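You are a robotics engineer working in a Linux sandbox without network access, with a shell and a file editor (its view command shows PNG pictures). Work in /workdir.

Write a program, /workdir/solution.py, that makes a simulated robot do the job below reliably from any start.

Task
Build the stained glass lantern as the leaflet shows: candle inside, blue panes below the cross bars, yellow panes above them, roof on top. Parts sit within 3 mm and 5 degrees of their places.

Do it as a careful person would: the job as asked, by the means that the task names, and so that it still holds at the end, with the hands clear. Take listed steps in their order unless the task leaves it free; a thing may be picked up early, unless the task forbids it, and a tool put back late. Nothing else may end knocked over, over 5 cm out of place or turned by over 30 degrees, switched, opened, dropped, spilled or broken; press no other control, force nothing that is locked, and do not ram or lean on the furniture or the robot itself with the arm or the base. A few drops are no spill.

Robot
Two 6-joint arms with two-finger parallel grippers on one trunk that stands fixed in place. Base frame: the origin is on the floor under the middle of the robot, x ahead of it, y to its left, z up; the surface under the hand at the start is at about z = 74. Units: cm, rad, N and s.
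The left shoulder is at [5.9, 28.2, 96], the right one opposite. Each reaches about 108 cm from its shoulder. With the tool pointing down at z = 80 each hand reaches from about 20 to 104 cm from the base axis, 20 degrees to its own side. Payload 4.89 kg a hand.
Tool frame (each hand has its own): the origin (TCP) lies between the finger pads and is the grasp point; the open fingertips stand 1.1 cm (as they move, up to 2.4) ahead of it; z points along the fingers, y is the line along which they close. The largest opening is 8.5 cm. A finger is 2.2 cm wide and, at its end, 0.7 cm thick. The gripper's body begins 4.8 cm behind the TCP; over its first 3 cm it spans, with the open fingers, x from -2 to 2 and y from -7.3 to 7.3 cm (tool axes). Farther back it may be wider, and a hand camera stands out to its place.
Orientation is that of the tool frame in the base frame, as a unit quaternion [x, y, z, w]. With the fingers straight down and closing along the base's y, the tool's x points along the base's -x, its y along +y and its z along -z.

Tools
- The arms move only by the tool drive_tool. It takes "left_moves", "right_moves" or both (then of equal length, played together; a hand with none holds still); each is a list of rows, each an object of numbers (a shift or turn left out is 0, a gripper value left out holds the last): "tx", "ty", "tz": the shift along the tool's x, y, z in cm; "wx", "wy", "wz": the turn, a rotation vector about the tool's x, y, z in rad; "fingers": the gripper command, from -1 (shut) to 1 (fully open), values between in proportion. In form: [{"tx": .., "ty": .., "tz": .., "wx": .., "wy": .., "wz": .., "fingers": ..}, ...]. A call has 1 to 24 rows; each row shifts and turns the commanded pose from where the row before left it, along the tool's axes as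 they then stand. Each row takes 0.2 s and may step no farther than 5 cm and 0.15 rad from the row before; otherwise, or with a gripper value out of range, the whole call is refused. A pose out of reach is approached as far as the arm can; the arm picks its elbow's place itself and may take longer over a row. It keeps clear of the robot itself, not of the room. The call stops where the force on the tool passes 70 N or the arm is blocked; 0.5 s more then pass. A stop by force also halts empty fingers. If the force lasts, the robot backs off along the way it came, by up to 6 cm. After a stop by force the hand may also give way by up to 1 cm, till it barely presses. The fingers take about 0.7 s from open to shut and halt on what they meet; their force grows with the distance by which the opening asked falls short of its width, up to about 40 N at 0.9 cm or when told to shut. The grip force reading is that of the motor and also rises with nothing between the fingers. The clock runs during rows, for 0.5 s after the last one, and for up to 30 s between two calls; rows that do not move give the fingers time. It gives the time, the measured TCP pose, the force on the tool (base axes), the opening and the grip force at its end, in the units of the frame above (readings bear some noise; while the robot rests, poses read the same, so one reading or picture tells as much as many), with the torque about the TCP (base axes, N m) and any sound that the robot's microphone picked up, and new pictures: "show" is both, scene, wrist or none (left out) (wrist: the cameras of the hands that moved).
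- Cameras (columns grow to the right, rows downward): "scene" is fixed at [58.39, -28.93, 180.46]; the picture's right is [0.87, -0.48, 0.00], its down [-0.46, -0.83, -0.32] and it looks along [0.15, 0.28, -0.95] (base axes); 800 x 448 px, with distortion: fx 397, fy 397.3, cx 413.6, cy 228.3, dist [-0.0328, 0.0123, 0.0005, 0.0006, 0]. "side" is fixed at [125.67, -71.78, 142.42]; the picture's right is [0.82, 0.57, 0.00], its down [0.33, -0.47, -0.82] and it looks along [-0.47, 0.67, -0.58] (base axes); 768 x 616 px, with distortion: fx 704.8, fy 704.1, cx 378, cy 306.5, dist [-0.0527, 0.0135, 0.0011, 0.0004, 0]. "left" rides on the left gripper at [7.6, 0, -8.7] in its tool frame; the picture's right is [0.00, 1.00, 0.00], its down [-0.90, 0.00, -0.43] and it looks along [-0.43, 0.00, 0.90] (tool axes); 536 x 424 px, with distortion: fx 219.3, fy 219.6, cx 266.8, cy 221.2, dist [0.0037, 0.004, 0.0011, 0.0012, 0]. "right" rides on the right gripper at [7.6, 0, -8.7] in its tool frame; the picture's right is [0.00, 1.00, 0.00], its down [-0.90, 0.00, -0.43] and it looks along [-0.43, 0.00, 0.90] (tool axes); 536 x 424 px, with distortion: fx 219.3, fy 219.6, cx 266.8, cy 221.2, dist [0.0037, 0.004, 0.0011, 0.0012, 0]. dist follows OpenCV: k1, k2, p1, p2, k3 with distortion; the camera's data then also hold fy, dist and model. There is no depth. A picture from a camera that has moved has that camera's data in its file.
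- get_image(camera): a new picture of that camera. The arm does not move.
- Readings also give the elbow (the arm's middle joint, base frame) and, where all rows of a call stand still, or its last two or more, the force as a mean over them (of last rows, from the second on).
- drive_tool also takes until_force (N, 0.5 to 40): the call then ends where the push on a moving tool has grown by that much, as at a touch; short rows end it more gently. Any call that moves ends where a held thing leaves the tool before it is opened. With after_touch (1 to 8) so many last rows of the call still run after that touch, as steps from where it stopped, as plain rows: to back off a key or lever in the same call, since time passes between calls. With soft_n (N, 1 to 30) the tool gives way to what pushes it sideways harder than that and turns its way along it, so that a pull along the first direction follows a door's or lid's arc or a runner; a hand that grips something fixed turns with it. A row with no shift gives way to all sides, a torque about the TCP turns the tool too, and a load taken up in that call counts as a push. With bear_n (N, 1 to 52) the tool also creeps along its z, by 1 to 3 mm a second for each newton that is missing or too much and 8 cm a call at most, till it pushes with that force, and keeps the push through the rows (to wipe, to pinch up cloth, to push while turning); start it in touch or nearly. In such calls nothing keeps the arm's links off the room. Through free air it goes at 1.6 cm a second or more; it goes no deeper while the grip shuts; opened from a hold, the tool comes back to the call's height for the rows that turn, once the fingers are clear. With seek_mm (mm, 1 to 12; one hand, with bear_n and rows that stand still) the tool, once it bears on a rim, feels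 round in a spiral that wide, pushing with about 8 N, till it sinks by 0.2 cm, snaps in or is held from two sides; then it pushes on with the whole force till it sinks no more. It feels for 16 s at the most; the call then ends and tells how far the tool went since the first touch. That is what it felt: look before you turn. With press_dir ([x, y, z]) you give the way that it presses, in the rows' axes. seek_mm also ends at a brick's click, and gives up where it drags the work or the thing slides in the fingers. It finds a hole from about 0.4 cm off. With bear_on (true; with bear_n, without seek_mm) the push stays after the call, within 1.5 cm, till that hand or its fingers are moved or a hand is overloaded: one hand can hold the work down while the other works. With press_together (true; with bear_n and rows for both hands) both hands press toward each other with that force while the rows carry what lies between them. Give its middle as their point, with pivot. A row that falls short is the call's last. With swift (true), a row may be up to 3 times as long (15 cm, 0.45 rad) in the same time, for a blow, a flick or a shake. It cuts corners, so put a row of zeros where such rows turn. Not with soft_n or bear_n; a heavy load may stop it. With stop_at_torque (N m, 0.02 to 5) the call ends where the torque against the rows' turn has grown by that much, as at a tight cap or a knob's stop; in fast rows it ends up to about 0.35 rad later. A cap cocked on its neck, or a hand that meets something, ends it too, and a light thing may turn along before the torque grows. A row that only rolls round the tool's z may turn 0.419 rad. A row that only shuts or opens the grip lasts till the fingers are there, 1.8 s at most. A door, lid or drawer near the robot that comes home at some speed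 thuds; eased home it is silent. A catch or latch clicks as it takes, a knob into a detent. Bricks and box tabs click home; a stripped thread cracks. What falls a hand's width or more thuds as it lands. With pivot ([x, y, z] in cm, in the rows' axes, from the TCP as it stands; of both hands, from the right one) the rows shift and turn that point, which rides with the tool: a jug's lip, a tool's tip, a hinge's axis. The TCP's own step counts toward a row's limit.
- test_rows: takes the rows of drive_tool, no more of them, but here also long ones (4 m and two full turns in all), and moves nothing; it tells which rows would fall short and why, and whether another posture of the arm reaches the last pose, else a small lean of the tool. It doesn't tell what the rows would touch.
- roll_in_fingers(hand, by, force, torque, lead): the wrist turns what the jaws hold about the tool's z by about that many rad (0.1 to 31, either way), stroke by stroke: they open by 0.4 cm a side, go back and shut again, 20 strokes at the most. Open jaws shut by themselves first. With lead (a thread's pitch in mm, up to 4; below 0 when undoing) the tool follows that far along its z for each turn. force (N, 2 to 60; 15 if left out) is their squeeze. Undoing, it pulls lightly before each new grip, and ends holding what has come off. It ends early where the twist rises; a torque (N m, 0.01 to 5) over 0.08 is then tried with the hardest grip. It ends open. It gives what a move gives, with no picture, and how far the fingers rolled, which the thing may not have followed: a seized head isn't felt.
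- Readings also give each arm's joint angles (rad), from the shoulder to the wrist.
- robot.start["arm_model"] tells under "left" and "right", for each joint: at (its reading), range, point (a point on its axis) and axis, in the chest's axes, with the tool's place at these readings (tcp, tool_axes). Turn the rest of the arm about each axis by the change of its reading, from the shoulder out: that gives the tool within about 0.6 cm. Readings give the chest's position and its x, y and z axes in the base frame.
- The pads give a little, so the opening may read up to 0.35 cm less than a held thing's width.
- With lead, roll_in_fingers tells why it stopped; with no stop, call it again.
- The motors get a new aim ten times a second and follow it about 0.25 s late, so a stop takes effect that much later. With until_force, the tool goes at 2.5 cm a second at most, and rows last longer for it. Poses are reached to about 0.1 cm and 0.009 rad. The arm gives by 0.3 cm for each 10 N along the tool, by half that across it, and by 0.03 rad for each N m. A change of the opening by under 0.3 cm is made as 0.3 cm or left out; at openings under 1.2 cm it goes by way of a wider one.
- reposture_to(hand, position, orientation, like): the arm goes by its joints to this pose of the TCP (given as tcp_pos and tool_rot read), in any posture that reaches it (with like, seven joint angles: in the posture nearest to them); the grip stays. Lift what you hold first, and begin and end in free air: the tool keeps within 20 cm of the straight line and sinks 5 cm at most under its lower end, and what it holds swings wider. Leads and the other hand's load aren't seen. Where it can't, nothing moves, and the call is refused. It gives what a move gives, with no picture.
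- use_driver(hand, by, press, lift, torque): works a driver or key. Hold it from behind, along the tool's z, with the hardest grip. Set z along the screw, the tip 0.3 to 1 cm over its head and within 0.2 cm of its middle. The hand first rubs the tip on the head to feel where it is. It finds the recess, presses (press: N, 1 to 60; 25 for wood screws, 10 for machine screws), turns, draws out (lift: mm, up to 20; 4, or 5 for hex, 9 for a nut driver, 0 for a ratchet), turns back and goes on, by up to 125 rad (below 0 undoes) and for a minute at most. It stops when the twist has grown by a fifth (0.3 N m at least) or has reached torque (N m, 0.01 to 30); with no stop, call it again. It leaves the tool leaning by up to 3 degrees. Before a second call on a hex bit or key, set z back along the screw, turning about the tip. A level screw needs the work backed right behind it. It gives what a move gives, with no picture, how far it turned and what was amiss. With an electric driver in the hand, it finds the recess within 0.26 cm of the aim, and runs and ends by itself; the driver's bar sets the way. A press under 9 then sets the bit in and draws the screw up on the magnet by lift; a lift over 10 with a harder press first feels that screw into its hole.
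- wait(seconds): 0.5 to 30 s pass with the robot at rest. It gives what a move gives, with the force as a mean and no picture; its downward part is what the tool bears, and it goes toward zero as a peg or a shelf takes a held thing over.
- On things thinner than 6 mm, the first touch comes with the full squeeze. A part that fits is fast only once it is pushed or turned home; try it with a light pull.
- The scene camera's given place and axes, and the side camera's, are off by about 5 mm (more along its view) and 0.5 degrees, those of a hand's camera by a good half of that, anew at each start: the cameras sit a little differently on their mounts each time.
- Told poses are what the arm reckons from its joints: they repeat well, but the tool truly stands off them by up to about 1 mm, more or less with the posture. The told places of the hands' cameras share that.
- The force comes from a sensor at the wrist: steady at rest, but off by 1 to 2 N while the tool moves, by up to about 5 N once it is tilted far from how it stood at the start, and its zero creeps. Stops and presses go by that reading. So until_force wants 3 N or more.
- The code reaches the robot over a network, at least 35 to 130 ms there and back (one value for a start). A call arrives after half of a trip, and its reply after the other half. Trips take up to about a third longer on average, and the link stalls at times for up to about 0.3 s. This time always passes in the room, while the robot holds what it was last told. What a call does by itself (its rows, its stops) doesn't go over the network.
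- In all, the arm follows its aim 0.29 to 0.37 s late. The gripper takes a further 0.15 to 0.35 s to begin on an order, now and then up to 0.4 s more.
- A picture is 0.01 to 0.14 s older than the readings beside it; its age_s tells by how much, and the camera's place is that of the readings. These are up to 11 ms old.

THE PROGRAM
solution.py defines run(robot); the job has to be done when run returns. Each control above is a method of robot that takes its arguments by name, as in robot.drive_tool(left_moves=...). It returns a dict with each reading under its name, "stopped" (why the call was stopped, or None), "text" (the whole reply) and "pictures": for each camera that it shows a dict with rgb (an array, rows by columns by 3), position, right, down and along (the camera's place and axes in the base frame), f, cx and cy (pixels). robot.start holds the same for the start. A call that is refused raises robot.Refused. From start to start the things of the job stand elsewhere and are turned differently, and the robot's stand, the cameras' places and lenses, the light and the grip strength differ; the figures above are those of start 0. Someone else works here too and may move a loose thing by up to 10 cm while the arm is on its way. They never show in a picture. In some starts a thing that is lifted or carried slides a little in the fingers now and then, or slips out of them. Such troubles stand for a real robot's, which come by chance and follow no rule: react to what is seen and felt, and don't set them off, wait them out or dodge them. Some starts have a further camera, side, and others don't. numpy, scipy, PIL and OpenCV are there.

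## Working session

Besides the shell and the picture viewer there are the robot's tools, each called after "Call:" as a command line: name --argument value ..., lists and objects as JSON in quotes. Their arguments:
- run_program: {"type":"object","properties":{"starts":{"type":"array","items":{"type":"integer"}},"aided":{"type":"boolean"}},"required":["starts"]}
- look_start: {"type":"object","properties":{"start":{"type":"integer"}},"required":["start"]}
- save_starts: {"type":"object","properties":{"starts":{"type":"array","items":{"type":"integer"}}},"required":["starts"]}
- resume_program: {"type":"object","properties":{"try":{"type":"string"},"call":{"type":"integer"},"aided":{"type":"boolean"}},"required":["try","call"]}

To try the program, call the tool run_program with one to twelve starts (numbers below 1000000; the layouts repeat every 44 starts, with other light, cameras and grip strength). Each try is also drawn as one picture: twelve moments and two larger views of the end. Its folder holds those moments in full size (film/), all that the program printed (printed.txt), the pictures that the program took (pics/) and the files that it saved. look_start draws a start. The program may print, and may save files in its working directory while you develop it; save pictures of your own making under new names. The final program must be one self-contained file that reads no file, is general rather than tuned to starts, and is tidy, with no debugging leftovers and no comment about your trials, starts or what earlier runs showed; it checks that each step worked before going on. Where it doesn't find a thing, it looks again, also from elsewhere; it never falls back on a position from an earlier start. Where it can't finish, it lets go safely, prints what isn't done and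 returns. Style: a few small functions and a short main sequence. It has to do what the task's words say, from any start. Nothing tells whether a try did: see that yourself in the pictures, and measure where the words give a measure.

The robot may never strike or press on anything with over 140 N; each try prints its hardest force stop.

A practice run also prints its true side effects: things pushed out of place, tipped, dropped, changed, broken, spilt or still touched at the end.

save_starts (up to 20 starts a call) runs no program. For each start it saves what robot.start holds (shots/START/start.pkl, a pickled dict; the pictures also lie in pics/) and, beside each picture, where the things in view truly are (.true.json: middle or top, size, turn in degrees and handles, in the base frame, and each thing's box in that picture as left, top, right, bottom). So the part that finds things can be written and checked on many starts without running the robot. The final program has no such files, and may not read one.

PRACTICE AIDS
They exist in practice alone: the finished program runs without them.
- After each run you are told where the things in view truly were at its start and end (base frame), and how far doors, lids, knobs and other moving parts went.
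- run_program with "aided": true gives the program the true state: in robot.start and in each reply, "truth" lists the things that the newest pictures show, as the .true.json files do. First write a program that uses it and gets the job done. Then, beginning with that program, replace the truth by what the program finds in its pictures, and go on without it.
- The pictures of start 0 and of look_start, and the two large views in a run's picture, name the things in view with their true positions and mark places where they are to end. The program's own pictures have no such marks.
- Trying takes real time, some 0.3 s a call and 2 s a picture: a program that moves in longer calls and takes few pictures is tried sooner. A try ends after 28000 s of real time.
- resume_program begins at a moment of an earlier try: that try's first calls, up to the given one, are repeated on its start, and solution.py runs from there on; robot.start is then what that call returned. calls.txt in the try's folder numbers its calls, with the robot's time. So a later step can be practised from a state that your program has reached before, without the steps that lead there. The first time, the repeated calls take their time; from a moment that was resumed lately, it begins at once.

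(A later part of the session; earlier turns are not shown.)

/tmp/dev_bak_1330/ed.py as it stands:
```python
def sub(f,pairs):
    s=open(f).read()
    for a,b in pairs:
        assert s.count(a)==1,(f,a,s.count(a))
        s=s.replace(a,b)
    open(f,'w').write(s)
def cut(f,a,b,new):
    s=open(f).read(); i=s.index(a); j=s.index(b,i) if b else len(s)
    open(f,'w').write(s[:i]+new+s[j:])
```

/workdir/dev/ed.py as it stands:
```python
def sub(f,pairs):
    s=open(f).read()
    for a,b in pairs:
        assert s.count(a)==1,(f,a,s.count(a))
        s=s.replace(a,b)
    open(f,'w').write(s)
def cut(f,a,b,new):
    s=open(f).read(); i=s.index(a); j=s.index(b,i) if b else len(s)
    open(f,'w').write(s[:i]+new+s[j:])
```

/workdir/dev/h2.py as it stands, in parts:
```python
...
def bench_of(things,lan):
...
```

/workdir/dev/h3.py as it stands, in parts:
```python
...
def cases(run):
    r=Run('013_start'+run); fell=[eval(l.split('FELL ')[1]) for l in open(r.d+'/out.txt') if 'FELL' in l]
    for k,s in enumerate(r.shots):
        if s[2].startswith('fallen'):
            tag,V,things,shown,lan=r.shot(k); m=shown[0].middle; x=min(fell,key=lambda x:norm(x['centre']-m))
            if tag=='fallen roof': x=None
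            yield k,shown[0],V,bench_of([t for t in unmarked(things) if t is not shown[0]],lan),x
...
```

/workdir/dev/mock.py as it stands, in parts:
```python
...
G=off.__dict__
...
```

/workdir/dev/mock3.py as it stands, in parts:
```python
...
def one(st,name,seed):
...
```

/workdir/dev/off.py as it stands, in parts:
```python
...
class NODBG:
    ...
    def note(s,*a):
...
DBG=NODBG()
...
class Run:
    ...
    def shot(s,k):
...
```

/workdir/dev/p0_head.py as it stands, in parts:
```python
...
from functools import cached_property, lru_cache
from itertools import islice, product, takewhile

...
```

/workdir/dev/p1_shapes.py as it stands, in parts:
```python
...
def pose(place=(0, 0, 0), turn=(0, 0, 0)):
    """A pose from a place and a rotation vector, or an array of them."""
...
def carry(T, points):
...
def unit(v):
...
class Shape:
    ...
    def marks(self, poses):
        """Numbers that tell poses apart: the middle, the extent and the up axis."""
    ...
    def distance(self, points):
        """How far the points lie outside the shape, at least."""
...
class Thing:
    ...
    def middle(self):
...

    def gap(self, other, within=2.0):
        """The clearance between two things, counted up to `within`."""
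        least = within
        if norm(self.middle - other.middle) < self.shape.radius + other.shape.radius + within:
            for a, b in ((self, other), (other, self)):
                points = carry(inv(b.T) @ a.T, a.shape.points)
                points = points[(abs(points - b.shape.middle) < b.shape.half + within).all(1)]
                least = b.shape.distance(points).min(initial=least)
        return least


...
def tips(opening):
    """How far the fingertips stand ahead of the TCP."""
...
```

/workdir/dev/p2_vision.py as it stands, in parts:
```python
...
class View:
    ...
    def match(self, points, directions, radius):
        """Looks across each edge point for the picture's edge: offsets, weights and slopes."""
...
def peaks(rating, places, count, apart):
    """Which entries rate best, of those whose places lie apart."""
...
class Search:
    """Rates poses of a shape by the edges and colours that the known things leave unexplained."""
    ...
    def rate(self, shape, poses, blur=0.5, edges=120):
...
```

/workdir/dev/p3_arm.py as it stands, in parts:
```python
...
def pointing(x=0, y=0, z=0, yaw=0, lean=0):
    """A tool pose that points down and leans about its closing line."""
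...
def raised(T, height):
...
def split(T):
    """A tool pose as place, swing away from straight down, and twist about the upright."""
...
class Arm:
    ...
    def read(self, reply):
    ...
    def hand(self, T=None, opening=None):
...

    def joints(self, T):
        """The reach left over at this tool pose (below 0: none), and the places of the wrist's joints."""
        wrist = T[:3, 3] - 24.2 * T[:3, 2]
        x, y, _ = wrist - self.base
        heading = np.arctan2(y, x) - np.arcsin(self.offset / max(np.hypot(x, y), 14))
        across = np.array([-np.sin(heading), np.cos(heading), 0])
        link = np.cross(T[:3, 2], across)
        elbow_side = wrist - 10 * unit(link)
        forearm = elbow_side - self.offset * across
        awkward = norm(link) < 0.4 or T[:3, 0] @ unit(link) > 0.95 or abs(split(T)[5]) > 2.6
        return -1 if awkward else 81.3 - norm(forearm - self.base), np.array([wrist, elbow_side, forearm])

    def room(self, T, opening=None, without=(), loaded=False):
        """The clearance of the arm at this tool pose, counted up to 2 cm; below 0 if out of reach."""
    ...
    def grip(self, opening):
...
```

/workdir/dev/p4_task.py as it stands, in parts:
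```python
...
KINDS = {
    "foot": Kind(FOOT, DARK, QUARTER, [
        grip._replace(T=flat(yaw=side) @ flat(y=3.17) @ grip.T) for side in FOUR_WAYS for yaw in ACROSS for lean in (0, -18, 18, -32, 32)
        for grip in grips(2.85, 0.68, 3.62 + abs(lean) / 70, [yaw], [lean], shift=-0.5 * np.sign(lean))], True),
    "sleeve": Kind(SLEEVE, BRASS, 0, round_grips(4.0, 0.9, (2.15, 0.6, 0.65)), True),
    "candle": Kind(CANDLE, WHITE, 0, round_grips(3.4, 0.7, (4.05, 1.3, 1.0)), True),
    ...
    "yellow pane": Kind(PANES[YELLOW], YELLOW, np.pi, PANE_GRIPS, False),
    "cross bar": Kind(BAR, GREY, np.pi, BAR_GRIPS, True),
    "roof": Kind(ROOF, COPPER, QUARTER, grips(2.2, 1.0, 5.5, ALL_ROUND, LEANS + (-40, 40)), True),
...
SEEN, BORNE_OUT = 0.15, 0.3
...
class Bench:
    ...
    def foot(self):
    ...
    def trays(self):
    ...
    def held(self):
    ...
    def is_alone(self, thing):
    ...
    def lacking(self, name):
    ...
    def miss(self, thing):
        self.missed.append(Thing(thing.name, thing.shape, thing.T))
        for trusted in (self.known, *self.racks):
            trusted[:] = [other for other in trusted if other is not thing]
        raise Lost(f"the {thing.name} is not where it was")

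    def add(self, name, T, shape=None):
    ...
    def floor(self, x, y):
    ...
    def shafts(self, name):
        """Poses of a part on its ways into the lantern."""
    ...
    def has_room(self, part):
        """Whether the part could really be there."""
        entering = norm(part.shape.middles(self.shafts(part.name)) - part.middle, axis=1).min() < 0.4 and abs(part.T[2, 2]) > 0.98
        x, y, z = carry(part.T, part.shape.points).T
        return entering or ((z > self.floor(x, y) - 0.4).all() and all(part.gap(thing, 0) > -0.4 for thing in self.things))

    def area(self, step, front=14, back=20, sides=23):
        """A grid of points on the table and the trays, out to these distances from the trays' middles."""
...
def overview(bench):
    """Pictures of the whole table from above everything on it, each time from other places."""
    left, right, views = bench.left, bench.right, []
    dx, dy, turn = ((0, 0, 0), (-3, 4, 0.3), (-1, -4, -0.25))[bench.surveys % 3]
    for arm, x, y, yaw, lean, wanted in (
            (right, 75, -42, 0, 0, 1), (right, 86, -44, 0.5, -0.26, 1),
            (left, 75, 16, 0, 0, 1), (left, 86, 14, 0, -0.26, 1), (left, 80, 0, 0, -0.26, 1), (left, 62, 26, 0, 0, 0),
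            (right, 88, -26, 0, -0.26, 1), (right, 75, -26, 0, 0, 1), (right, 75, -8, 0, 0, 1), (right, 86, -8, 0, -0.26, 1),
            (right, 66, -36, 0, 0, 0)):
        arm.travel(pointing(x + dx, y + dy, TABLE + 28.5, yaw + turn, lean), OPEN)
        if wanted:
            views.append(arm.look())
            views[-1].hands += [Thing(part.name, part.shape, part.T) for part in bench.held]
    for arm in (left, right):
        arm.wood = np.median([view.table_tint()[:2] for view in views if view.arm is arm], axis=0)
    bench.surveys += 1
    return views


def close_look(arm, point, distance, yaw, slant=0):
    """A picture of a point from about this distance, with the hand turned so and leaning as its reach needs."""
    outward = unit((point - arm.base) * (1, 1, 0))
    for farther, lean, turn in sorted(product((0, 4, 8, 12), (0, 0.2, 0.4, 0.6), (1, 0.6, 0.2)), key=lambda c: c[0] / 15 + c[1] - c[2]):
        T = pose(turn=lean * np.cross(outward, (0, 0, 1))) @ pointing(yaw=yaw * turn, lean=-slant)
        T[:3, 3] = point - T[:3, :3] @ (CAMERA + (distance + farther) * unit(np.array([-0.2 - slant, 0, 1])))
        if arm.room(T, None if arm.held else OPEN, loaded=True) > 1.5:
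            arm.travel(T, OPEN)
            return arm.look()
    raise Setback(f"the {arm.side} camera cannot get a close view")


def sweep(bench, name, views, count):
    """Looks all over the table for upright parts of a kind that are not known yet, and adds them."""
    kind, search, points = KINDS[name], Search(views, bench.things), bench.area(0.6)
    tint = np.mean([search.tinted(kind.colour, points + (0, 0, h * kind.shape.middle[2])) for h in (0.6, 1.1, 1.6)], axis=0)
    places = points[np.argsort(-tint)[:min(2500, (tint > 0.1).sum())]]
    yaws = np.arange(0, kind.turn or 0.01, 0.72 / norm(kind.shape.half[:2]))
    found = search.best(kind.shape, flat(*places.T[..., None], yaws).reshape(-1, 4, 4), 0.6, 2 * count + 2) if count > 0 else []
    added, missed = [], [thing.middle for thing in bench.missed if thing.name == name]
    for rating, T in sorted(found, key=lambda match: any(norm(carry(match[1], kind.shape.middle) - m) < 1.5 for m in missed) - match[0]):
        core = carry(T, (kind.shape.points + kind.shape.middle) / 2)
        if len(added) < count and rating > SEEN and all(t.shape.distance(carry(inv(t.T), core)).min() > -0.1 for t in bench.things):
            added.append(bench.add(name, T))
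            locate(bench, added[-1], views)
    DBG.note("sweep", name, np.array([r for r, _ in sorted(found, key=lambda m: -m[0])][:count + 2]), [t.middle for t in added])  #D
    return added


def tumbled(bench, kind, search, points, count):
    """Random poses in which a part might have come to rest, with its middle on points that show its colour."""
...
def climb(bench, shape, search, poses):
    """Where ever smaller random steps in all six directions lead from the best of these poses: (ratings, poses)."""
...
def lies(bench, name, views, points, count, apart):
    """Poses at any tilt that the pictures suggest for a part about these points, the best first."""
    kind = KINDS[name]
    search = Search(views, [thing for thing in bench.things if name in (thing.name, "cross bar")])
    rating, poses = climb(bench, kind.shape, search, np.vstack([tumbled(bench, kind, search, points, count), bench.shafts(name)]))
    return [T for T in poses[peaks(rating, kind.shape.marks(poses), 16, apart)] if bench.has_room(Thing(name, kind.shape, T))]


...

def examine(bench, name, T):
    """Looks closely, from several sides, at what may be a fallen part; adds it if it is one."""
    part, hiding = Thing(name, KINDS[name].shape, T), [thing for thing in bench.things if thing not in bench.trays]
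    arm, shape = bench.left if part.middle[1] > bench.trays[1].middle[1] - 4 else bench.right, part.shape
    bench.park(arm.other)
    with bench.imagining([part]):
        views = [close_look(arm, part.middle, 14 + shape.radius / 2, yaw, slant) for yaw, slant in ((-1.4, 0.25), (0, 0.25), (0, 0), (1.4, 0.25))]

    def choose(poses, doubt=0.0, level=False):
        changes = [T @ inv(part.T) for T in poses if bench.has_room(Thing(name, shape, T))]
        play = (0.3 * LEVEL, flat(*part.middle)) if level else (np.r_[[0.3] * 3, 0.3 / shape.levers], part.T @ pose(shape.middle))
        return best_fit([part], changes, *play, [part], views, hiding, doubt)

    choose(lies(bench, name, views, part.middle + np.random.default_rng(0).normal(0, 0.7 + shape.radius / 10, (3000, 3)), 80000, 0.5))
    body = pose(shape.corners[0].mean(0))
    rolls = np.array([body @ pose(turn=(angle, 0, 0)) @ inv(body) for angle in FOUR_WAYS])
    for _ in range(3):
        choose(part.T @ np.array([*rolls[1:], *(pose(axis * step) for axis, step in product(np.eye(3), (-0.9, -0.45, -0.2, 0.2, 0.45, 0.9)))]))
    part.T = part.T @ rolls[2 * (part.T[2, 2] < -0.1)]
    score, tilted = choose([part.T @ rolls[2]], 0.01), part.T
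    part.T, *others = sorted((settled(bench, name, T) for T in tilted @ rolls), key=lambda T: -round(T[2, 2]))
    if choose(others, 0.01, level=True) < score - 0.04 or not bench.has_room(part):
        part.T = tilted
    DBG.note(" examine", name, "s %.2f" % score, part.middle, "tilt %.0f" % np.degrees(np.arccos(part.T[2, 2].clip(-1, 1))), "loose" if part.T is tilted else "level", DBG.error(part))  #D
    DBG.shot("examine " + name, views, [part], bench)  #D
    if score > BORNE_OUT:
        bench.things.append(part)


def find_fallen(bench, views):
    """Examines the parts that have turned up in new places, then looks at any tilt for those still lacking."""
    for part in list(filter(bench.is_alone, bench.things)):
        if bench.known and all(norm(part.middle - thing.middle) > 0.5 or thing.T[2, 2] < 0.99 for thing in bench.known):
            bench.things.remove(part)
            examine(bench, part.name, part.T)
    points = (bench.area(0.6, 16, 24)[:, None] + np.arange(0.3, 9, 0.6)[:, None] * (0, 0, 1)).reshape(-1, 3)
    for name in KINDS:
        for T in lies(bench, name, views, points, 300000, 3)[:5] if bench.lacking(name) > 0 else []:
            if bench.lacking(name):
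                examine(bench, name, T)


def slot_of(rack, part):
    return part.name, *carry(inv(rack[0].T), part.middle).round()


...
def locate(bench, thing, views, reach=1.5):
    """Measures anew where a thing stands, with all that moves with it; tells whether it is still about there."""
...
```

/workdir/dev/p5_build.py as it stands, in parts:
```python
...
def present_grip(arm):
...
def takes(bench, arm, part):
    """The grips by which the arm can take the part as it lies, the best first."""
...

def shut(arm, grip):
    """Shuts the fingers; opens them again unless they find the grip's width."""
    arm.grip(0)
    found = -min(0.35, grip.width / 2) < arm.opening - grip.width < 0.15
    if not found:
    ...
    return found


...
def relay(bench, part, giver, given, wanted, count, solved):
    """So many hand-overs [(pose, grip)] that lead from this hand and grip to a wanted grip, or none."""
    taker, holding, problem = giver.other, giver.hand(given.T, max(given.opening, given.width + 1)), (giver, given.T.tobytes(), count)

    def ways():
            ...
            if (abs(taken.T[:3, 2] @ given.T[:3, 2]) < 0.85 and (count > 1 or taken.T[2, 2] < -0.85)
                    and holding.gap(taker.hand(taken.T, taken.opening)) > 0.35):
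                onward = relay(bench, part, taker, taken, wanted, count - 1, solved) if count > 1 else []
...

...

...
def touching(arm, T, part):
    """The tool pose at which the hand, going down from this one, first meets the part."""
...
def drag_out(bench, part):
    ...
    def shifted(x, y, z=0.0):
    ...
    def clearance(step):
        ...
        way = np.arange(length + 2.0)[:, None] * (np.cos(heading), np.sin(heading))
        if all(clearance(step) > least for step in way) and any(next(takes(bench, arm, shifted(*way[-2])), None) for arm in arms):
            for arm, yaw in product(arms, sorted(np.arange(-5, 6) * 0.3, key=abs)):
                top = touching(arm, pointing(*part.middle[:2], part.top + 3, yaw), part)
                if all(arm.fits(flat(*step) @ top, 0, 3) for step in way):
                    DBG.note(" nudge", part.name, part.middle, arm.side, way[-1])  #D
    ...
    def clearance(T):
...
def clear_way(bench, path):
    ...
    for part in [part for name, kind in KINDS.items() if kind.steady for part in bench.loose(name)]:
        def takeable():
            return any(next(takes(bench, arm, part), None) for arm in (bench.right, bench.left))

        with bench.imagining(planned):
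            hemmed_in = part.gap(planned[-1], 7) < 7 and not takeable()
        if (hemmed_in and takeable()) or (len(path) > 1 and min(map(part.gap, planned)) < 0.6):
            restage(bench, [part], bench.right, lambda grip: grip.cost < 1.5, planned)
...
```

```bash
cd /workdir/dev; cat > /tmp/e1.py <<'E'
from ed import *
sub('p4_task.py',[
("""        return entering or ((z > self.floor(x, y) - 0.4).all() and all(part.gap(thing, 0) > -0.4 for thing in self.things))
""","""        return entering or ((z > self.floor(x, y) - 0.4).all() and all(part.gap(t, 0) > -0.4 for t in self.things if t.name != "holder"))
"""),
("""    outward = unit((point - arm.base) * (1, 1, 0))
""",""),
("T = pose(turn=lean * np.cross(outward, (0, 0, 1))) @ pointing(yaw=yaw * turn, lean=-slant)","T = arm.reaching(point, lean) @ pointing(yaw=yaw * turn, lean=-slant)"),
("""    added, missed = [], [thing.middle for thing in bench.missed if thing.name == name]
    for rating, T in sorted(found, key=lambda match: any(norm(carry(match[1], kind.shape.middle) - m) < 1.5 for m in missed) - match[0]):
        core = carry(T, (kind.shape.points + kind.shape.middle) / 2)
        if len(added) < count and rating > SEEN and all(t.shape.distance(carry(inv(t.T), core)).min() > -0.1 for t in bench.things):
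            added.append(bench.add(name, T))
            locate(bench, added[-1], views)
""","""    found, added = [(rating, Thing(name, kind.shape, T)) for rating, T in found if rating > SEEN], []
    for _, part in sorted(found, key=lambda match: match[1].among(bench.missed, 1.5) - match[1].among(bench.known) - match[0]):
        core = carry(part.T, (kind.shape.points + kind.shape.middle) / 2)
        if len(added) < count and all(t.shape.distance(carry(inv(t.T), core)).min() > -0.1 for t in bench.things):
            added.append(part)
            bench.things.append(part)
            locate(bench, part, views)
"""),
("""    rating, poses = climb(bench, kind.shape, search, np.vstack([tumbled(bench, kind, search, points, count), bench.shafts(name)]))
    return [T for T in poses[peaks(rating, kind.shape.marks(poses), 16, apart)] if bench.has_room(Thing(name, kind.shape, T))]
""","""    slots = [thing.T for thing in bench.things if thing.name == "holder"]
    rating, poses = climb(bench, kind.shape, search, np.vstack([tumbled(bench, kind, search, points, count), bench.shafts(name), slots]))
    return list(filter(bench.has_room, (Thing(name, kind.shape, T) for T in poses[peaks(rating, kind.shape.marks(poses), 16, apart)])))
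"""),
('''"""Poses at any tilt that the pictures suggest for a part about these points, the best first."""''','''"""The ways, at any tilt, in which the pictures suggest that a part lies about these points, the best first."""'''),
('''def examine(bench, name, T):
    """Looks closely, from several sides, at what may be a fallen part; adds it if it is one."""
    part, hiding = Thing(name, KINDS[name].shape, T), [thing for thing in bench.things if thing not in bench.trays]
    arm, shape = bench.left if part.middle[1] > bench.trays[1].middle[1] - 4 else bench.right, part.shape
''','''def examine(bench, part):
    """Looks closely, from several sides, at what may be a fallen part; adds it if it is one."""
    name, shape, hiding = part.name, part.shape, [thing for thing in bench.things if thing not in bench.trays]
    arm = bench.left if part.middle[1] > bench.trays[1].middle[1] - 4 else bench.right
'''),
("""    choose(lies(bench, name, views, part.middle + np.random.default_rng(0).normal(0, 0.7 + shape.radius / 10, (3000, 3)), 80000, 0.5))
""","""    nearby = part.middle + np.random.default_rng(0).normal(0, 0.7 + shape.radius / 10, (3000, 3))
    choose([other.T for other in lies(bench, name, views, nearby, 80000, 0.5) if other.among([part], 3 + shape.radius)])
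"""),
("""    DBG.note(" examine", name, "s %.2f" % score,""","""    score = np.sqrt(max(0, score) * Search(views, []).rate(shape, part.T[None], 0.8)[0])
    DBG.note(" examine", name, "s %.2f" % score,"""),
("""    if score > BORNE_OUT:
        bench.things.append(part)
""","""    if score > 0.9 * BORNE_OUT:
        bench.things.append(part)
"""),
])
cut('p4_task.py','def find_fallen(','def slot_of(','''def suspects(bench, name, views):
    """What may be a lacking part: first near where one has vanished, then all over the table."""
    points = (bench.area(0.6, 16, 19)[:, None] + np.arange(0.3, 9, 0.6)[:, None] * (0, 0, 1)).reshape(-1, 3)
    for part in bench.known:
        if part.name == name and not part.among(bench.things):
            yield from lies(bench, name, views, points[np.argsort(norm((points - part.middle)[:, :2], axis=1))[:15000]], 150000, 3)[:2]
    yield from lies(bench, name, views, points, 300000, 3)[:4]


def find_fallen(bench, views):
    """Examines the parts that have turned up in new places, then looks for those still lacking."""
    upright = [thing for thing in bench.known if thing.T[2, 2] > 0.99]
    doubtful = [part for part in bench.things if bench.known and bench.is_alone(part) and not part.among(upright)]
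    bench.things[:] = [thing for thing in bench.things if thing not in doubtful]
    for name in filter(bench.lacking, KINDS):
        examined = []
        for part in chain((part for part in doubtful if part.name == name), suspects(bench, name, views)):
            if bench.has_room(part) and not part.among(examined, 1):
                examined.append(part.copy())
                with suppress(Setback):
                    examine(bench, part)
            if not bench.lacking(name):
                break


''')
sub('p4_task.py',[("for name in filter(bench.lacking, KINDS):","for name in (name for name in KINDS if bench.lacking(name) > 0):"),
("self.missed.append(Thing(thing.name, thing.shape, thing.T))","self.missed.append(thing.copy())"),
("views[-1].hands += [Thing(part.name, part.shape, part.T) for part in bench.held]","views[-1].hands += [part.copy() for part in bench.held]"),
('''np.array([r for r, _ in sorted(found, key=lambda m: -m[0])][:count + 2])''','''np.array(sorted(r for r, _ in found)[::-1])''')])
sub('p0_head.py',[("from itertools import islice,","from itertools import chain, islice,")])
sub('p1_shapes.py',[('''    def gap(self, other, within=2.0):''','''    def copy(self):
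        return Thing(self.name, self.shape, self.T)

    def among(self, things, within=0.6):
        """Whether one of the things is of this kind and at this place."""
        return any(thing.name == self.name and norm(thing.middle - self.middle) < within for thing in things)

    def gap(self, other, within=2.0):''')])
sub('p3_arm.py',[('''    def joints(self, T):''','''    def reaching(self, point, lean):
        """The turn about a point that leans a tool there away from the arm's base."""
        return pose(point, lean * np.cross(unit((point - self.base) * (1, 1, 0)), (0, 0, 1)))

    def joints(self, T):''')])
sub('p5_build.py',[("""            for arm, yaw in product(arms, sorted(np.arange(-5, 6) * 0.3, key=abs)):
                top = touching(arm, pointing(*part.middle[:2], part.top + 3, yaw), part)
""","""            for lean, arm, yaw in product((0, 0.3, 0.6), arms, sorted(np.arange(-5, 6) * 0.3, key=abs)):
                top = touching(arm, arm.reaching(np.r_[part.middle[:2], part.top + 1], lean) @ pointing(z=tips(0), yaw=yaw), part)
""")])
E
PYTHONPATH=. python /tmp/e1.py; cat > h5.py <<'E'
"""replay recorded examinations"""
from h2 import *
import off
for a in sys.argv[1:]:
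    run,*ns=a.split(':'); r=Run(run.replace('_','_start'))
    for k,s in enumerate(r.shots):
        if s[2].startswith('examine') and (not ns or str(s[1]) in ns[0].split(',')):
            tag,V,things,shown,lan=r.shot(k); p=shown[0]; b=bench_of([t for t in things if t is not p and not(p.name=='post' and t.name=='cross bar')],lan)
            it=iter(V); off.close_look=lambda *a:next(it); b.park=lambda a:0; L=[]; off.DBG.note=lambda *a:L.append(a)
            examine(b,p)
            c=[x for x in V[-1].truth or [] if x['name'].split()[-1]==p.name.split()[-1]]; x=min(c,key=lambda x:norm(x['centre']-L[-1][3]),default=None)
            print(run,s[1],*L[-1][1:-1],x and 'e%.2f T%d'%(norm(x['centre']-L[-1][3]),x['tilt']),flush=True)
E
cat > h6.py <<'E'
"""replay the suspects of a survey: run:index"""
from h2 import *
for a in sys.argv[1:]:
    run,n=a.split(':'); r=Run(run.replace('_','_start')); ks=[i for i,x in enumerate(r.shots) if x[2]=='survey']
    k=ks[int(n)]; tag,V,things,shown,lan=r.shot(k); truth=V[-1].truth
    old=[t for t in r.shot(k-1)[2] if t.name in KINDS]
    b=bench_of(things,lan); b.known=old
    b.things[:]=[t for t in things if t.name not in KINDS or t in lan or t.among(old)]
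    for name in KINDS:
        if b.lacking(name)>0:
            c=[x for x in truth if x['name'].split()[-1]==name.split()[-1]]; t0=time.time()
            out=['%s e%.1f'%(np.round(p.middle).astype(int),min([norm(x['centre']-p.middle) for x in c],default=-1)) for p in suspects(b,name,V)]
            print(a,name,b.lacking(name),*out,'%.0fs'%(time.time()-t0),sep=' | ',flush=True)
E
(python h5.py 016_71:801,903,956,852 016_69:358,305,441 016_66:635,325,342,200 016_73:163,387 > /tmp/o1 2>&1 &  python h6.py 016_68:1 016_68:2 016_74:1 016_74:2 016_71:8 016_66:2 016_66:3 016_73:2 2>&1 | tail -20; wait); cat /tmp/o1
```

```text
016_68:2 | candle | 1 | [ 81 -11  80] e0.2 | [ 69 -42  77] e33.5 | [ 69 -37  76] e28.3 | [72 20 77] e31.9 | 21s
016_74:1 | candle | 1 | [ 84 -22  80] e0.0 | [ 73 -53  76] e33.3 | [ 73 -50  77] e30.0 | [ 73 -47  78] e28.0 | 18s
016_74:2 | candle | 1 | [ 73 -52  76] e32.9 | [103   5  82] e32.5 | [101   4  83] e30.9 | [ 73 -50  77] e30.4 | 18s
016_66:2 | post | 1 | [71  3 76] e28.1 | 25s
016_66:3 | post | 2 | [ 74 -41  77] e0.4 | [71  9 77] e26.0 | 23s
016_71 801 yellow pane s 0.62 [74.545 12.359 77.288] tilt 5 loose e0.07 T5
016_71 852 yellow pane s 0.62 [75.065 12.426 77.334] tilt 5 loose e0.09 T5
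016_71 903 yellow pane s 0.22 [73.381 13.334 78.381] tilt 48 loose e8.79 T5
016_71 956 yellow pane s 0.19 [74.916 12.917 77.826] tilt 91 loose e8.54 T90
016_69 305 blue pane s 0.42 [ 88.862 -27.753  79.629] tilt 1 loose e25.68 T0
016_69 358 blue pane s 0.61 [84.927 -2.491 77.507] tilt 3 loose e0.23 T4
016_69 441 blue pane s 0.60 [85.922  6.652 77.406] tilt 1 loose e0.12 T0
016_66 200 post s 0.37 [103.988  21.246  75.365] tilt 91 loose e58.55 T90
016_66 325 post s 0.49 [ 73.892 -41.399  76.651] tilt 80 loose e0.05 T80
016_66 342 post s 0.23 [69.466 10.269 81.639] tilt 80 loose e26.96 T0
016_66 635 post s 0.54 [ 67.739 -24.722  74.701] tilt 90 level e0.04 T90
016_73 163 post s 0.42 [ 76.498 -48.137  82.1  ] tilt 0 level e0.04 T0
016_73 387 blue pane s 0.66 [89.946  2.506 77.3  ] tilt 0 level e0.15 T0
```

```bash
cd /workdir/dev; cat > h6.py <<'E'
"""replay the suspects of all surveys of a run"""
from h2 import *
import re
for run in sys.argv[1:]:
  run,*sel=run.split(':'); r=Run(run.replace('_','_start')); ks=[i for i,x in enumerate(r.shots) if x[2]=='survey']
  drops=[(int(m[1]),m[2],np.array(m[3].split(),float)) for m in re.finditer(r'^(\d+) \S+ \S+ DROP (.*) (?:left|right) \[(.*)\]',open(r.d+'/out.txt').read(),re.M)]
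  for n,k in list(enumerate(ks))[1:]:
    if sel and str(n) not in sel[0].split(','): continue
    tag,V,things,shown,lan=r.shot(k); truth=V[-1].truth
    d=[x for x in drops if x[0]<V[0].n]
    if not d: continue
    _,name,p=d[-1]; j=max(i for i,x in enumerate(r.shots) if x[1]<d[-1][0])
    old=[t for t in r.shot(j)[2] if t.name in KINDS]
    g=min((t for t in old if t.name==name),key=lambda t:norm(t.middle-p)); g.T=pose(p-g.middle)@g.T
    b=bench_of(things,lan); b.known=[g]; b.surveys=n+1
    b.things[:]=[t for t in things if t.name not in KINDS or t in lan or t.among(old)]
    if b.lacking(name)>0:
        c=[x for x in truth if x['name'].split()[-1]==name.split()[-1]]; t0=time.time()
        out=['%s e%.1f'%(np.round(q.middle).astype(int),min([norm(x['centre']-q.middle) for x in c],default=-1)) for q in suspects(b,name,V)]
        print(run,n,name,b.lacking(name),np.round(p).astype(int),*out,'%.0fs'%(time.time()-t0),sep=' | ',flush=True)
E
(python h6.py 016_66 016_68 > /tmp/o1 2>&1 &  python h6.py 016_71 016_74:1,2,3 016_73:1,2 016_69 2>&1 | tail -30; wait); cat /tmp/o1
```

```text
016_71 | 1 | candle | 1 | [ 89 -35  89] | [ 86 -36  78] e0.3 | [ 87 -36  77] e2.2 | [ 86 -36  78] e0.2 | [ 87 -37  77] e2.1 | [ 69 -44  76] e18.4 | [ 70 -30  78] e17.0 | 28s
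016_71 | 2 | post | 1 | [ 72 -38  86] | [ 72 -38  82] e0.4 | [ 67 -36  78] e6.7 | [70 17 76] e37.8 | [ 72 -38  82] e0.2 | [83 17 76] e34.3 | [69 12 84] e33.0 | 34s
016_71 | 3 | blue pane | 2 | [81 22 89] | [73 16 78] e4.4 | [83 23 78] e0.5 | [73 16 78] e4.4 | [83 23 78] e0.4 | [82 21 79] e2.7 | [85 22 78] e0.6 | 23s
016_71 | 5 | cross bar | 1 | [81 -2 89] | [82  1 76] e0.7 | [82  0 78] e2.7 | [83  1 76] e0.5 | [62 27 82] e34.0 | [61 19 80] e28.7 | [61 32 79] e37.7 | 30s
016_71 | 8 | yellow pane | 1 | [77  6 89] | [74  5 75] e0.2 | [75 22 77] e0.4 | [74  5 75] e0.4 | [75 21 78] e1.2 | [73  4 77] e2.5 | [70 22 78] e0.3 | 21s
016_71 | 9 | yellow pane | 1 | [77  6 89] | [74  5 75] e0.3 | [74  6 77] e1.9 | [74  5 75] e0.3 | [76 22 77] e0.1 | [70 22 78] e0.6 | [70 22 81] e3.5 | 23s
016_74 | 1 | candle | 1 | [ 84 -22  83] | [ 84 -22  82] e1.8 | [ 73 -53  77] e33.0 | [ 73 -51  77] e31.0 | [ 84 -22  82] e1.9 | [ 72 -48  81] e28.7 | 30s
016_74 | 2 | candle | 1 | [ 84 -22  83] | [ 84 -22  80] e0.3 | [ 79 -32  76] e12.0 | [101   5  84] e32.1 | [103   3  82] e31.1 | [ 73 -53  76] e33.1 | [ 73 -51  77] e31.1 | 35s
016_74 | 3 | candle | 1 | [ 84 -22  83] | [ 84 -22  80] e0.2 | [ 79 -32  76] e11.9 | [ 73 -47  76] e27.7 | [ 73 -45  80] e25.8 | [ 73 -53  77] e33.0 | [ 73 -50  80] e30.7 | 32s
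016_73 | 1 | post | 1 | [ 77 -48  86] | [ 78 -51  82] e2.9 | [ 77 -49  83] e1.3 | [ 77 -49  83] e1.3 | [ 77 -51  82] e2.7 | [ 71 -48  76] e8.2 | [104  -4  78] e49.0 | 31s
016_73 | 2 | blue pane | 1 | [ 88 -22  94] | [101 -17  75] e22.1 | [ 99 -16  77] e20.9 | [101 -17  74] e22.3 | [100 -17  76] e21.6 | [ 99 -16  77] e20.9 | 35s
016_69 | 1 | sleeve | 1 | [ 70 -39  79] | [ 70 -39  76] e0.0 | [ 70 -39  79] e2.7 | [ 70 -39  76] e0.0 | [ 70 -39  79] e3.1 | 15s
016_69 | 2 | blue pane | 1 | [ 89 -28  93] | [ 88 -27  82] e25.5 | 35s
016_69 | 3 | blue pane | 1 | [83 -9 89] | [85 -2 78] e0.4 | [85  1 77] e3.2 | [85 -2 78] e0.5 | [85  1 77] e3.0 | [85 -1 79] e2.4 | 31s
016_69 | 4 | blue pane | 2 | [83 -9 89] | [86 -2 78] e0.7 | [86  1 78] e3.7 | [86 -3 78] e0.4 | [86  7 78] e0.3 | 31s
016_69 | 5 | blue pane | 1 | [86  7 82] | [86  7 78] e0.5 | [85  6 79] e2.1 | [86  7 78] e0.8 | [86  7 77] e0.4 | [85  6 80] e2.6 | 22s
016_69 | 8 | cross bar | 1 | [ 83 -21  92] | [ 84 -18  75] e0.3 | [ 83 -17  77] e2.0 | [ 60 -73  83] e50.1 | [ 63 -73  82] e48.9 | [ 65 -71  84] e46.7 | [ 66 -73  83] e47.4 | 31s
016_69 | 9 | roof | 1 | [ 81 -42  81] | [ 81 -42  78] e-1.0 | [ 81 -42  78] e-1.0 | [ 80 -42  78] e-1.0 | [ 80 -42  80] e-1.0 | [ 79 -39  78] e-1.0 | 23s
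016_66 | 1 | sleeve | 1 | [ 78 -18  81] | [ 76 -23  76] e0.1 | [ 75 -24  78] e2.5 | [ 76 -23  76] e0.2 | 26s
016_66 | 2 | post | 2 | [ 77 -28  91] | [ 68 -25  75] e0.6 | [ 71 -25  75] e3.6 | [ 68 -25  75] e0.5 | [ 71 -25  75] e2.9 | [ 65 -25  76] e2.5 | [ 73 -25  75] e5.3 | 39s
016_66 | 3 | post | 2 | [ 76 -28  88] | [ 74 -41  77] e0.2 | [ 70 -24  76] e2.7 | [71 10 75] e27.4 | [71  9 78] e26.0 | 35s
016_66 | 4 | post | 2 | [ 76 -28  88] | [ 68 -25  77] e2.2 | [ 74 -41  77] e0.1 | [ 68 -24  77] e1.9 | [ 76 -43  77] e3.1 | 31s
016_66 | 5 | post | 1 | [ 76 -28  88] | [ 68 -25  75] e0.4 | [ 70 -25  75] e2.8 | [ 70 -25  75] e2.1 | [ 66 -24  76] e2.3 | [ 64 -24  76] e4.1 | [ 72 -25  76] e4.5 | 33s
016_66 | 6 | post | 1 | [ 76 -28  88] | [ 67 -25  75] e0.6 | [ 70 -25  75] e2.0 | [ 67 -25  75] e0.8 | [71  9 80] e25.5 | [71  9 80] e25.0 | [71 10 76] e27.2 | 33s
016_66 | 7 | post | 1 | [ 76 -28  88] | [ 69 -24  77] e3.2 | [ 68 -26  77] e2.0 | [71 10 76] e26.5 | [85  3 75] e17.4 | 34s
016_68 | 1 | sleeve | 1 | [ 80 -11  80] | [ 75 -18  78] e2.4 | [ 75 -18  76] e0.4 | 26s
016_68 | 2 | candle | 1 | [ 80 -11  83] | [ 80 -11  82] e2.0 | [ 80 -11  82] e1.9 | [72 22 77] e34.4 | [ 69 -37  76] e28.4 | [ 69 -43  77] e33.7 | 33s
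016_68 | 3 | candle | 1 | [ 80 -11  83] | [ 80 -11  81] e1.1 | [ 81 -13  81] e2.1 | [ 69 -43  76] e33.6 | [ 69 -40  77] e31.6 | [72 10 77] e22.9 | [ 69 -42  80] e32.8 | 30s
016_68 | 4 | candle | 1 | [ 80 -11  83] | [ 81 -11  80] e0.2 | [ 69 -44  76] e35.0 | [ 69 -32  79] e23.6 | [ 69 -35  76] e27.0 | 30s
016_68 | 5 | candle | 1 | [ 80 -11  83] | [ 80 -13  83] e2.9 | [ 69 -43  77] e33.6 | [ 69 -37  76] e28.7 | [72 21 80] e33.1 | [ 69 -35  81] e26.4 | 32s
```

```bash
cd /workdir/dev; cat mock.py mock3.py
```

```text
"""kinematic mock of the task layer on surveyed worlds"""
import off; from off import *
import traceback
G=off.__dict__
def blind(): G.update(gauge=lambda *a:True); Arm.look=lambda s:None
class Mock:
    def __init__(s):
        s.T={'left':pointing(60,28,100),'right':pointing(66,-36,102)}; s.w={'left':8.5,'right':8.5}; s.t=0; s.n=0
        s.start={'arm_model':{k:{'point':[[6,y,0]]} for k,y in(('left',42),('right',-42))},'chest position':[0,0,96],**s.rep()}
    def rep(s):
        r={'stopped':None,'text':''}
        for k,T in s.T.items(): r.update({k+'_tcp_pos':T[:3,3],k+'_tool_rot':Rotation.from_matrix(T[:3,:3]).as_quat(),k+'_width':s.w[k],k+'_wrist_force':[0,0,0]})
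        return r
    def drive_tool(s,**a):
        s.n+=1
        for k in s.T:
            for row in a.get(k+'_moves',[]):
                v=[row.get(q,0) for q in('tx','ty','tz','wx','wy','wz')]
                assert norm(v[:3])<=5 and norm(v[3:])<=.15,v
                s.T[k]=s.T[k]@pose(v[:3],v[3:]); s.t+=.2
                if 'fingers' in row:
                    s.w[k]=(row['fingers']+1)*4.25; s.t+=.7
                    if s.w[k]<.01 and 'grip' in sys._getframe(2).f_locals: s.w[k]=sys._getframe(2).f_locals['grip'].width
        s.t+=.6
        return s.rep()
def world(b,st):
    W=pickle.load(open(f'/workdir/dev/worlds/w{st}.pkl','rb'))
    for name,T,half in W:
        sh=TRAY if name=='tray' else (PANE_HOLDER if half[0]>2 else POST_HOLDER) if name=='holder' else Shape(box(30,30,0,19 if half[2]==15 else 2*half[2],edges=""),step=3) if name=='surroundings' else None
        t=b.add(name,T,sh)
        if name=='tray': b.racks.append([t])
        if name=='foot': b.lantern.append(t)
        if name=='post' or 'pane' in name: b.racks[name!='post'].append(t)
def trial(st,edit=None):
    m=Mock(); keep={}; m.Refused=KeyboardInterrupt
    def survey(b):
        if not keep:
            world(b,st); keep['b']=b
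            if edit: edit(b)
        b.sure=True
    def persist(b,step,*a):
        if not b.sure: survey(b)
        try: step(b,*a)
        except Setback as e: keep['e']='SETBACK '+str(e)+' @'+' '.join(f.name for f in traceback.extract_tb(e.__traceback__)[1:]); raise
    def press(b):
        arm,part=b.right,b.lantern[-1]; arm.grip(max(0,arm.width-1.4)); top=next(T for T in between(arm.aim,raised(arm.aim,-9),0.04) if arm.hand(T).gap(part)<0)
        if arm.room(top,without=[part,b.left])<.1 or abs(arm.hand(top).bottom-part.top+1.8*(part.name=='candle'))>.4: keep['p']=keep.get('p','')+' press %s %.2f %.2f'%(part.name,arm.room(top,without=[part,b.left]),arm.hand(top).bottom-part.top)
        arm.move(raised(top,max(t.top for t in b.lantern)-part.top+3),2)
    def count(f):
        def g(*a): keep[f.__name__]=keep.get(f.__name__,0)+1; return f(*a)
        return g
    G.update(survey=survey,persist=persist,locate=lambda *a,**k:True,measure=lambda *a:None,foot_views=lambda *a:None,press_home=press,print=lambda *a:0,**{f.__name__:count(f) for f in ORIG})
    blind()
    t0=time.process_time()
    G['run'](m); del G['print']
    print(st,keep.get('e','ok'),len(keep['b'].lantern),'sim %.0f calls %d cpu %.0f'%(m.t,m.n,time.process_time()-t0),*[keep.get(f.__name__,0) for f in ORIG],keep.get('p',''),flush=True)
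    return keep['b']
ORIG=[hand_over,set_down]
if __name__=='__main__':
    note=DBG.note
    DBG.note=lambda *a: sys.stdout.write(' '.join(map(str,a))+'\n') if len(sys.argv)==2 and not a[0].startswith('  ') else None
    for st in sys.argv[1:]: trial(st)
"""random falls on the stored worlds, then the mock plans the recovery"""
from mock import *
def fall(b,name,rnd):
    sh=KINDS[name].shape
    src=[t for t in b.things if t.name==name and t not in b.lantern]; src=src[rnd.integers(len(src))]
    for g in b.racks:
        if src in g: g.remove(src)
    b.things.remove(src)
    rolls={'sleeve':(QUARTER,QUARTER,QUARTER,np.pi),'roof':(0,2.15),'cross bar':(0,QUARTER)}.get(name,(QUARTER,))
    for _ in range(3000):
        p=src.middle+(b.foot.middle-src.middle)*rnd.uniform(0,1)+rnd.normal(0,4.5,3)
        T=flat(*p[:2],0,rnd.uniform(0,6.3))@pose(turn=(rolls[rnd.integers(len(rolls))],0,0))@flat(yaw=rnd.uniform(0,6.3)*(KINDS[name].turn==0))@pose(-sh.middle)
        t=Thing(name,sh,T); t.T=raised(T,b.floor(*p[:2])-t.bottom)
        if all(t.gap(o)>-.02 for o in b.things): b.things.append(t); return t
def one(st,name,seed):
    m=Mock(); m.Refused=KeyboardInterrupt; b=Bench(m); world(b,st); b.sure=True; rnd=np.random.default_rng(seed); log=[]
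    def note(*a):
        if a[0] in('install',' restage',' hand over',' nudge'): log.append(a[0].strip()[:4]+':'+''.join(str(x)[0] for x in a if isinstance(x,str) and x in('left','right')))
        if a[0]==' nudge': b.moved=a[-1]
    DBG.note=lambda *a:0; G.update(locate=lambda *a,**k:True,foot_views=lambda *a:None); blind()
    fetch_foot(b); seats=[s for x in LEAFLET for s in x]; i=next(i for i,s in enumerate(seats) if s.name==name)
    for s in seats[:i]:
        t=b.loose(s.name)[0]; t.T=b.foot.T@s.T
        for g in b.racks:
            if t in g: g.remove(t)
        b.lantern.append(t)
    part=fall(b,name,rnd); at=part.middle-b.foot.middle; tilt=np.degrees(np.arccos(part.T[2,2].clip(-1,1)))
    for t in b.loose(name):
        if t is not part: t.name='other'
    DBG.note=note; t0=time.process_time(); r=''
    for _ in range(3):
        try:
            b.park(b.left); fetch(b,seats[i]); r='ok'; assert landing(b,seats[i],present_grip(b.right),gaps=(.08,-.15)) is not None,'landing'; break
        except (Setback,AssertionError) as e:
            r='SETBACK %s'%e+' @'+' '.join(f.name for f in traceback.extract_tb(e.__traceback__)[2:])
            if part not in b.things and hasattr(b,'moved'): part.T=flat(*b.moved)@part.T; b.things.append(part); del b.moved
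            else: break
    print(st,seed,name,at[:2].round(),'t%.0f'%tilt,r,*log,'cpu %.0f'%(time.process_time()-t0),flush=True); return b
if __name__=='__main__':
    for seed in eval(sys.argv[2]): one(seed%40,sys.argv[1].replace('_',' '),seed)
```

```bash
cd /workdir/dev; (timeout 560 python mock3.py blue_pane "range(0,20,2)" > /tmp/o1 2>&1 &  timeout 560 python mock3.py blue_pane "range(1,20,2)" 2>&1 | cut -c1-200; wait); cut -c1-200 /tmp/o1
```

```text
1 1 blue pane [11. 27.] t90 ok inst:l hand:r cpu 2
3 3 blue pane [-4. 43.] t90 ok inst:l hand:r cpu 2
5 5 blue pane [13. 15.] t90 ok inst:l hand:r cpu 1
7 7 blue pane [14.  7.] t90 SETBACK no hand can bring a blue pane @bring_near cpu 7
9 9 blue pane [-6. 16.] t90 SETBACK no hand can bring a blue pane @bring_near nudg:r nudg:r nudg:r cpu 5
11 11 blue pane [-12.   5.] t90 ok inst:l hand:r cpu 2
13 13 blue pane [10. 15.] t90 ok nudg:r inst:l hand:r hand:l hand:r cpu 7
15 15 blue pane [10. 45.] t90 ok inst:l hand:r cpu 2
17 17 blue pane [14. -1.] t90 SETBACK the blue pane has slid in the right hand @pass_on hand_over inst:r cpu 10
19 19 blue pane [11. 11.] t90 ok inst:l hand:r cpu 2
0 0 blue pane [11. 18.] t90 ok nudg:l inst:l hand:r cpu 4
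2 2 blue pane [11.  2.] t90 SETBACK no hand can bring a blue pane @bring_near cpu 13
4 4 blue pane [ 7. 20.] t90 ok inst:r hand:l hand:r cpu 3
6 6 blue pane [-16.   3.] t90 ok inst:l hand:r cpu 1
8 8 blue pane [-11.   1.] t90 ok inst:l hand:r cpu 2
10 10 blue pane [17. 26.] t90 ok inst:l hand:r hand:l hand:r cpu 4
12 12 blue pane [10.  7.] t90 ok inst:l hand:r cpu 2
14 14 blue pane [ 9. -1.] t90 ok inst:r hand:l hand:r cpu 8
16 16 blue pane [ 9. 13.] t90 ok nudg:l inst:r hand:l hand:r cpu 13
18 18 blue pane [12. 17.] t90 ok nudg:r inst:l hand:r cpu 6
```

```bash
cd /workdir/dev; cat > t5.py <<'E'
from mock3 import *
import mock3
_d=drag_out
def d(b,p):
    print('drag',p.middle,[ (a.side,len(list(takes(b,a,p)))) for a in (b.right,b.left)]); _d(b,p); print(getattr(b,'moved',None))
G['drag_out']=d
_h=hand_over
def h(b,giver,place,grip):
    part=giver.held; g=present_grip(giver)
    print('ho',giver.side,giver.opening,giver.width,g.opening,grip.opening,grip.width,giver.hand(g.T).gap(giver.hand(grip.T,grip.opening)),giver.hand(g.T,g.opening).gap(giver.hand(grip.T,grip.opening)),g.T[:3,3],grip.T[:3,3]); _h(b,giver,place,grip)
G['hand_over']=h
for s in (9,17,7,2): b=one(s,'blue pane',s); print(b.foot.middle)
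E
python t5.py
```

```text
drag [76.345 -1.005 74.75 ] [('right', 0), ('left', 0)]
[-2.598 -1.5  ]
drag [73.747 -2.505 74.75 ] [('right', 0), ('left', 0)]
[2.598 1.5  ]
drag [76.345 -1.005 74.75 ] [('right', 0), ('left', 0)]
[-2.598 -1.5  ]
9 9 blue pane [-6. 16.] t90 SETBACK no hand can bring a blue pane @bring_near nudg:r nudg:r nudg:r cpu 5
[ 82.136 -16.821  75.6  ]
ho right 6.9 6.9 7.9 7.800000000000001 6.9 0.13389254989364763 0.4513326026051152 [-0.     1.836  1.221] [-0.    -0.435  3.179]
17 17 blue pane [14. -1.] t90 SETBACK the blue pane has slid in the right hand @pass_on h hand_over inst:r cpu 9
[ 82.7 -16.1  75.6]
drag [96.072 -9.196 74.15 ] [('right', 0), ('left', 0)]
None
7 7 blue pane [14.  7.] t90 SETBACK no hand can bring a blue pane @bring_near cpu 6
[ 82.198 -16.468  75.6  ]
drag [ 93.349 -14.847  74.15 ] [('right', 0), ('left', 0)]
None
2 2 blue pane [11.  2.] t90 SETBACK no hand can bring a blue pane @bring_near cpu 11
[ 82.747 -16.718  75.6  ]
```

```bash
cd /workdir/dev; cat > /tmp/e1.py <<'E'
from ed import *
sub('p5_build.py',[
("""        if all(clearance(step) > least for step in way) and any(next(takes(bench, arm, shifted(*way[-2])), None) for arm in arms):
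""","""        if all(clearance(step) > least for step in way) and all(takeable(bench, shifted(*step)) for step in way[-2:]):
"""),
('''def shut(arm, grip):''','''def takeable(bench, part):
    return any(next(takes(bench, arm, part), None) for arm in (bench.right, bench.left))


def shut(arm, grip):'''),
("""        def takeable():
            return any(next(takes(bench, arm, part), None) for arm in (bench.right, bench.left))

""",""),
("< 7 and not takeable()","< 7 and not takeable(bench, part)"),("(hemmed_in and takeable())","(hemmed_in and takeable(bench, part))"),
("""    taker, holding, problem = giver.other, giver.hand(given.T, max(given.opening, given.width + 1)), (giver, given.T.tobytes(), count)
""","""    taker, problem = giver.other, (giver, given.T.tobytes(), count)
    holding, opened = (giver.hand(given.T, opening) for opening in (given.width, max(given.opening, given.width + 1)))
"""),
("""                    and holding.gap(taker.hand(taken.T, taken.opening)) > 0.35):""",
"""                    and all(hand.gap(taker.hand(taken.T, opening)) > 0.35 for hand, opening in ((holding, taken.opening), (opened, taken.width)))):"""),
])
E
PYTHONPATH=. python /tmp/e1.py; (timeout 570 python mock.py 0 2 4 6 8 10 12 14 16 18 > /tmp/o1 2>&1 &  (timeout 570 python mock3.py blue_pane "[9,17,4,10,13,14,16]"; timeout 400 python mock3.py post "range(8)"; timeout 300 python mock.py 1 3 5 7) 2>&1 | cut -c1-200; wait); cut -c1-200 /tmp/o1
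```

```text
9 9 blue pane [-6. 16.] t90 ok nudg:r inst:l hand:r cpu 3
17 17 blue pane [14. -1.] t90 ok inst:r hand:l hand:r cpu 7
4 4 blue pane [ 7. 20.] t90 ok inst:r hand:l hand:r cpu 3
10 10 blue pane [17. 26.] t90 ok inst:l hand:r hand:l hand:r cpu 4
13 13 blue pane [10. 15.] t90 ok nudg:r inst:l hand:r hand:l hand:r cpu 6
14 14 blue pane [ 9. -1.] t90 ok rest:r inst:l hand:r cpu 8
16 16 blue pane [ 9. 13.] t90 ok nudg:l inst:r hand:l hand:r cpu 13
0 0 post [4. 8.] t90 ok inst:l hand:r cpu 2
1 1 post [ -8. -21.] t90 ok inst:r hand:l hand:r cpu 2
2 2 post [ -5. -30.] t90 SETBACK the right hand finds no free way @pass_on hand_over travel route inst:r cpu 6
3 3 post [ -4. -23.] t90 ok inst:r hand:l hand:r cpu 3
4 4 post [ -5. -23.] t90 ok nudg:r inst:r hand:l hand:r cpu 7
5 5 post [ -5. -27.] t90 ok inst:l hand:r cpu 3
6 6 post [-10. -27.] t90 ok inst:r hand:l hand:r cpu 6
7 7 post [-14. -16.] t90 ok inst:l hand:r cpu 1
1 ok 20 sim 900 calls 430 cpu 54 6 1 
3 ok 20 sim 842 calls 399 cpu 43 5 0 
5 ok 20 sim 907 calls 426 cpu 55 6 0 
7 ok 20 sim 953 calls 462 cpu 50 9 0 
0 ok 20 sim 918 calls 435 cpu 53 6 1 
2 ok 20 sim 894 calls 419 cpu 45 5 1 
4 ok 20 sim 839 calls 397 cpu 41 3 2 
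6 ok 20 sim 879 calls 411 cpu 47 5 1 
8 ok 20 sim 908 calls 431 cpu 49 6 1  press cross bar 0.04 -0.04
10 ok 20 sim 968 calls 466 cpu 48 8 1 
12 ok 20 sim 973 calls 471 cpu 58 7 2 
14 ok 20 sim 843 calls 399 cpu 45 5 0 
16 ok 20 sim 791 calls 362 cpu 38 2 0 
18 ok 20 sim 843 calls 398 cpu 42 5 0 
```

```bash
cd /workdir/dev; cat > t5.py <<'E'
from mock3 import *
_r=Arm.route
def r(s,goal):
    try: return _r(s,goal)
    except Setback:
        print(s.side,split(s.aim),s.room(s.aim,loaded=True),split(goal),s.room(goal,loaded=True),'other',split(s.other.T),s.held and (s.held.middle,s.held.T[:3,2]))
        print([round(s.room(raised(s.aim,h),loaded=True),2) for h in range(0,24,2)],[round(s.room(raised(goal,h),loaded=True),2) for h in range(0,24,2)])
        print([(t.name,round(t.gap(s.held),2),round(t.gap(s.hand()),2)) for t in s.things if t is not s.held and s.held and min(t.gap(s.held),t.gap(s.hand()))<2])
        raise
Arm.route=r
one(2,'post',2)
E
python t5.py
```

```text
right [ 84.137 -44.986  83.74   -0.098   0.425   0.227] 0.018831831851967018 [ 73.57  -13.667  86.146   0.738  -0.269  -0.35 ] 2 other [ 54.928  25.526 100.      0.      0.      0.   ] (array([ 77.674, -46.481,  81.601]), array([0.974, 0.225, 0.   ]))
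[np.float64(0.02), np.float64(0.02), np.float64(0.02), np.float64(0.02), np.float64(0.02), -9, -9, -9, -9, -9, -9, -9] [2, 2, 2, 2, 2, 2, 2, 2, 2, 2, 2, 2]
[('other', np.float64(0.92), np.float64(2.0)), ('other', np.float64(1.35), np.float64(0.98))]
2 2 post [ -5. -30.] t90 SETBACK the right hand finds no free way @pass_on hand_over travel r route inst:r cpu 5
```

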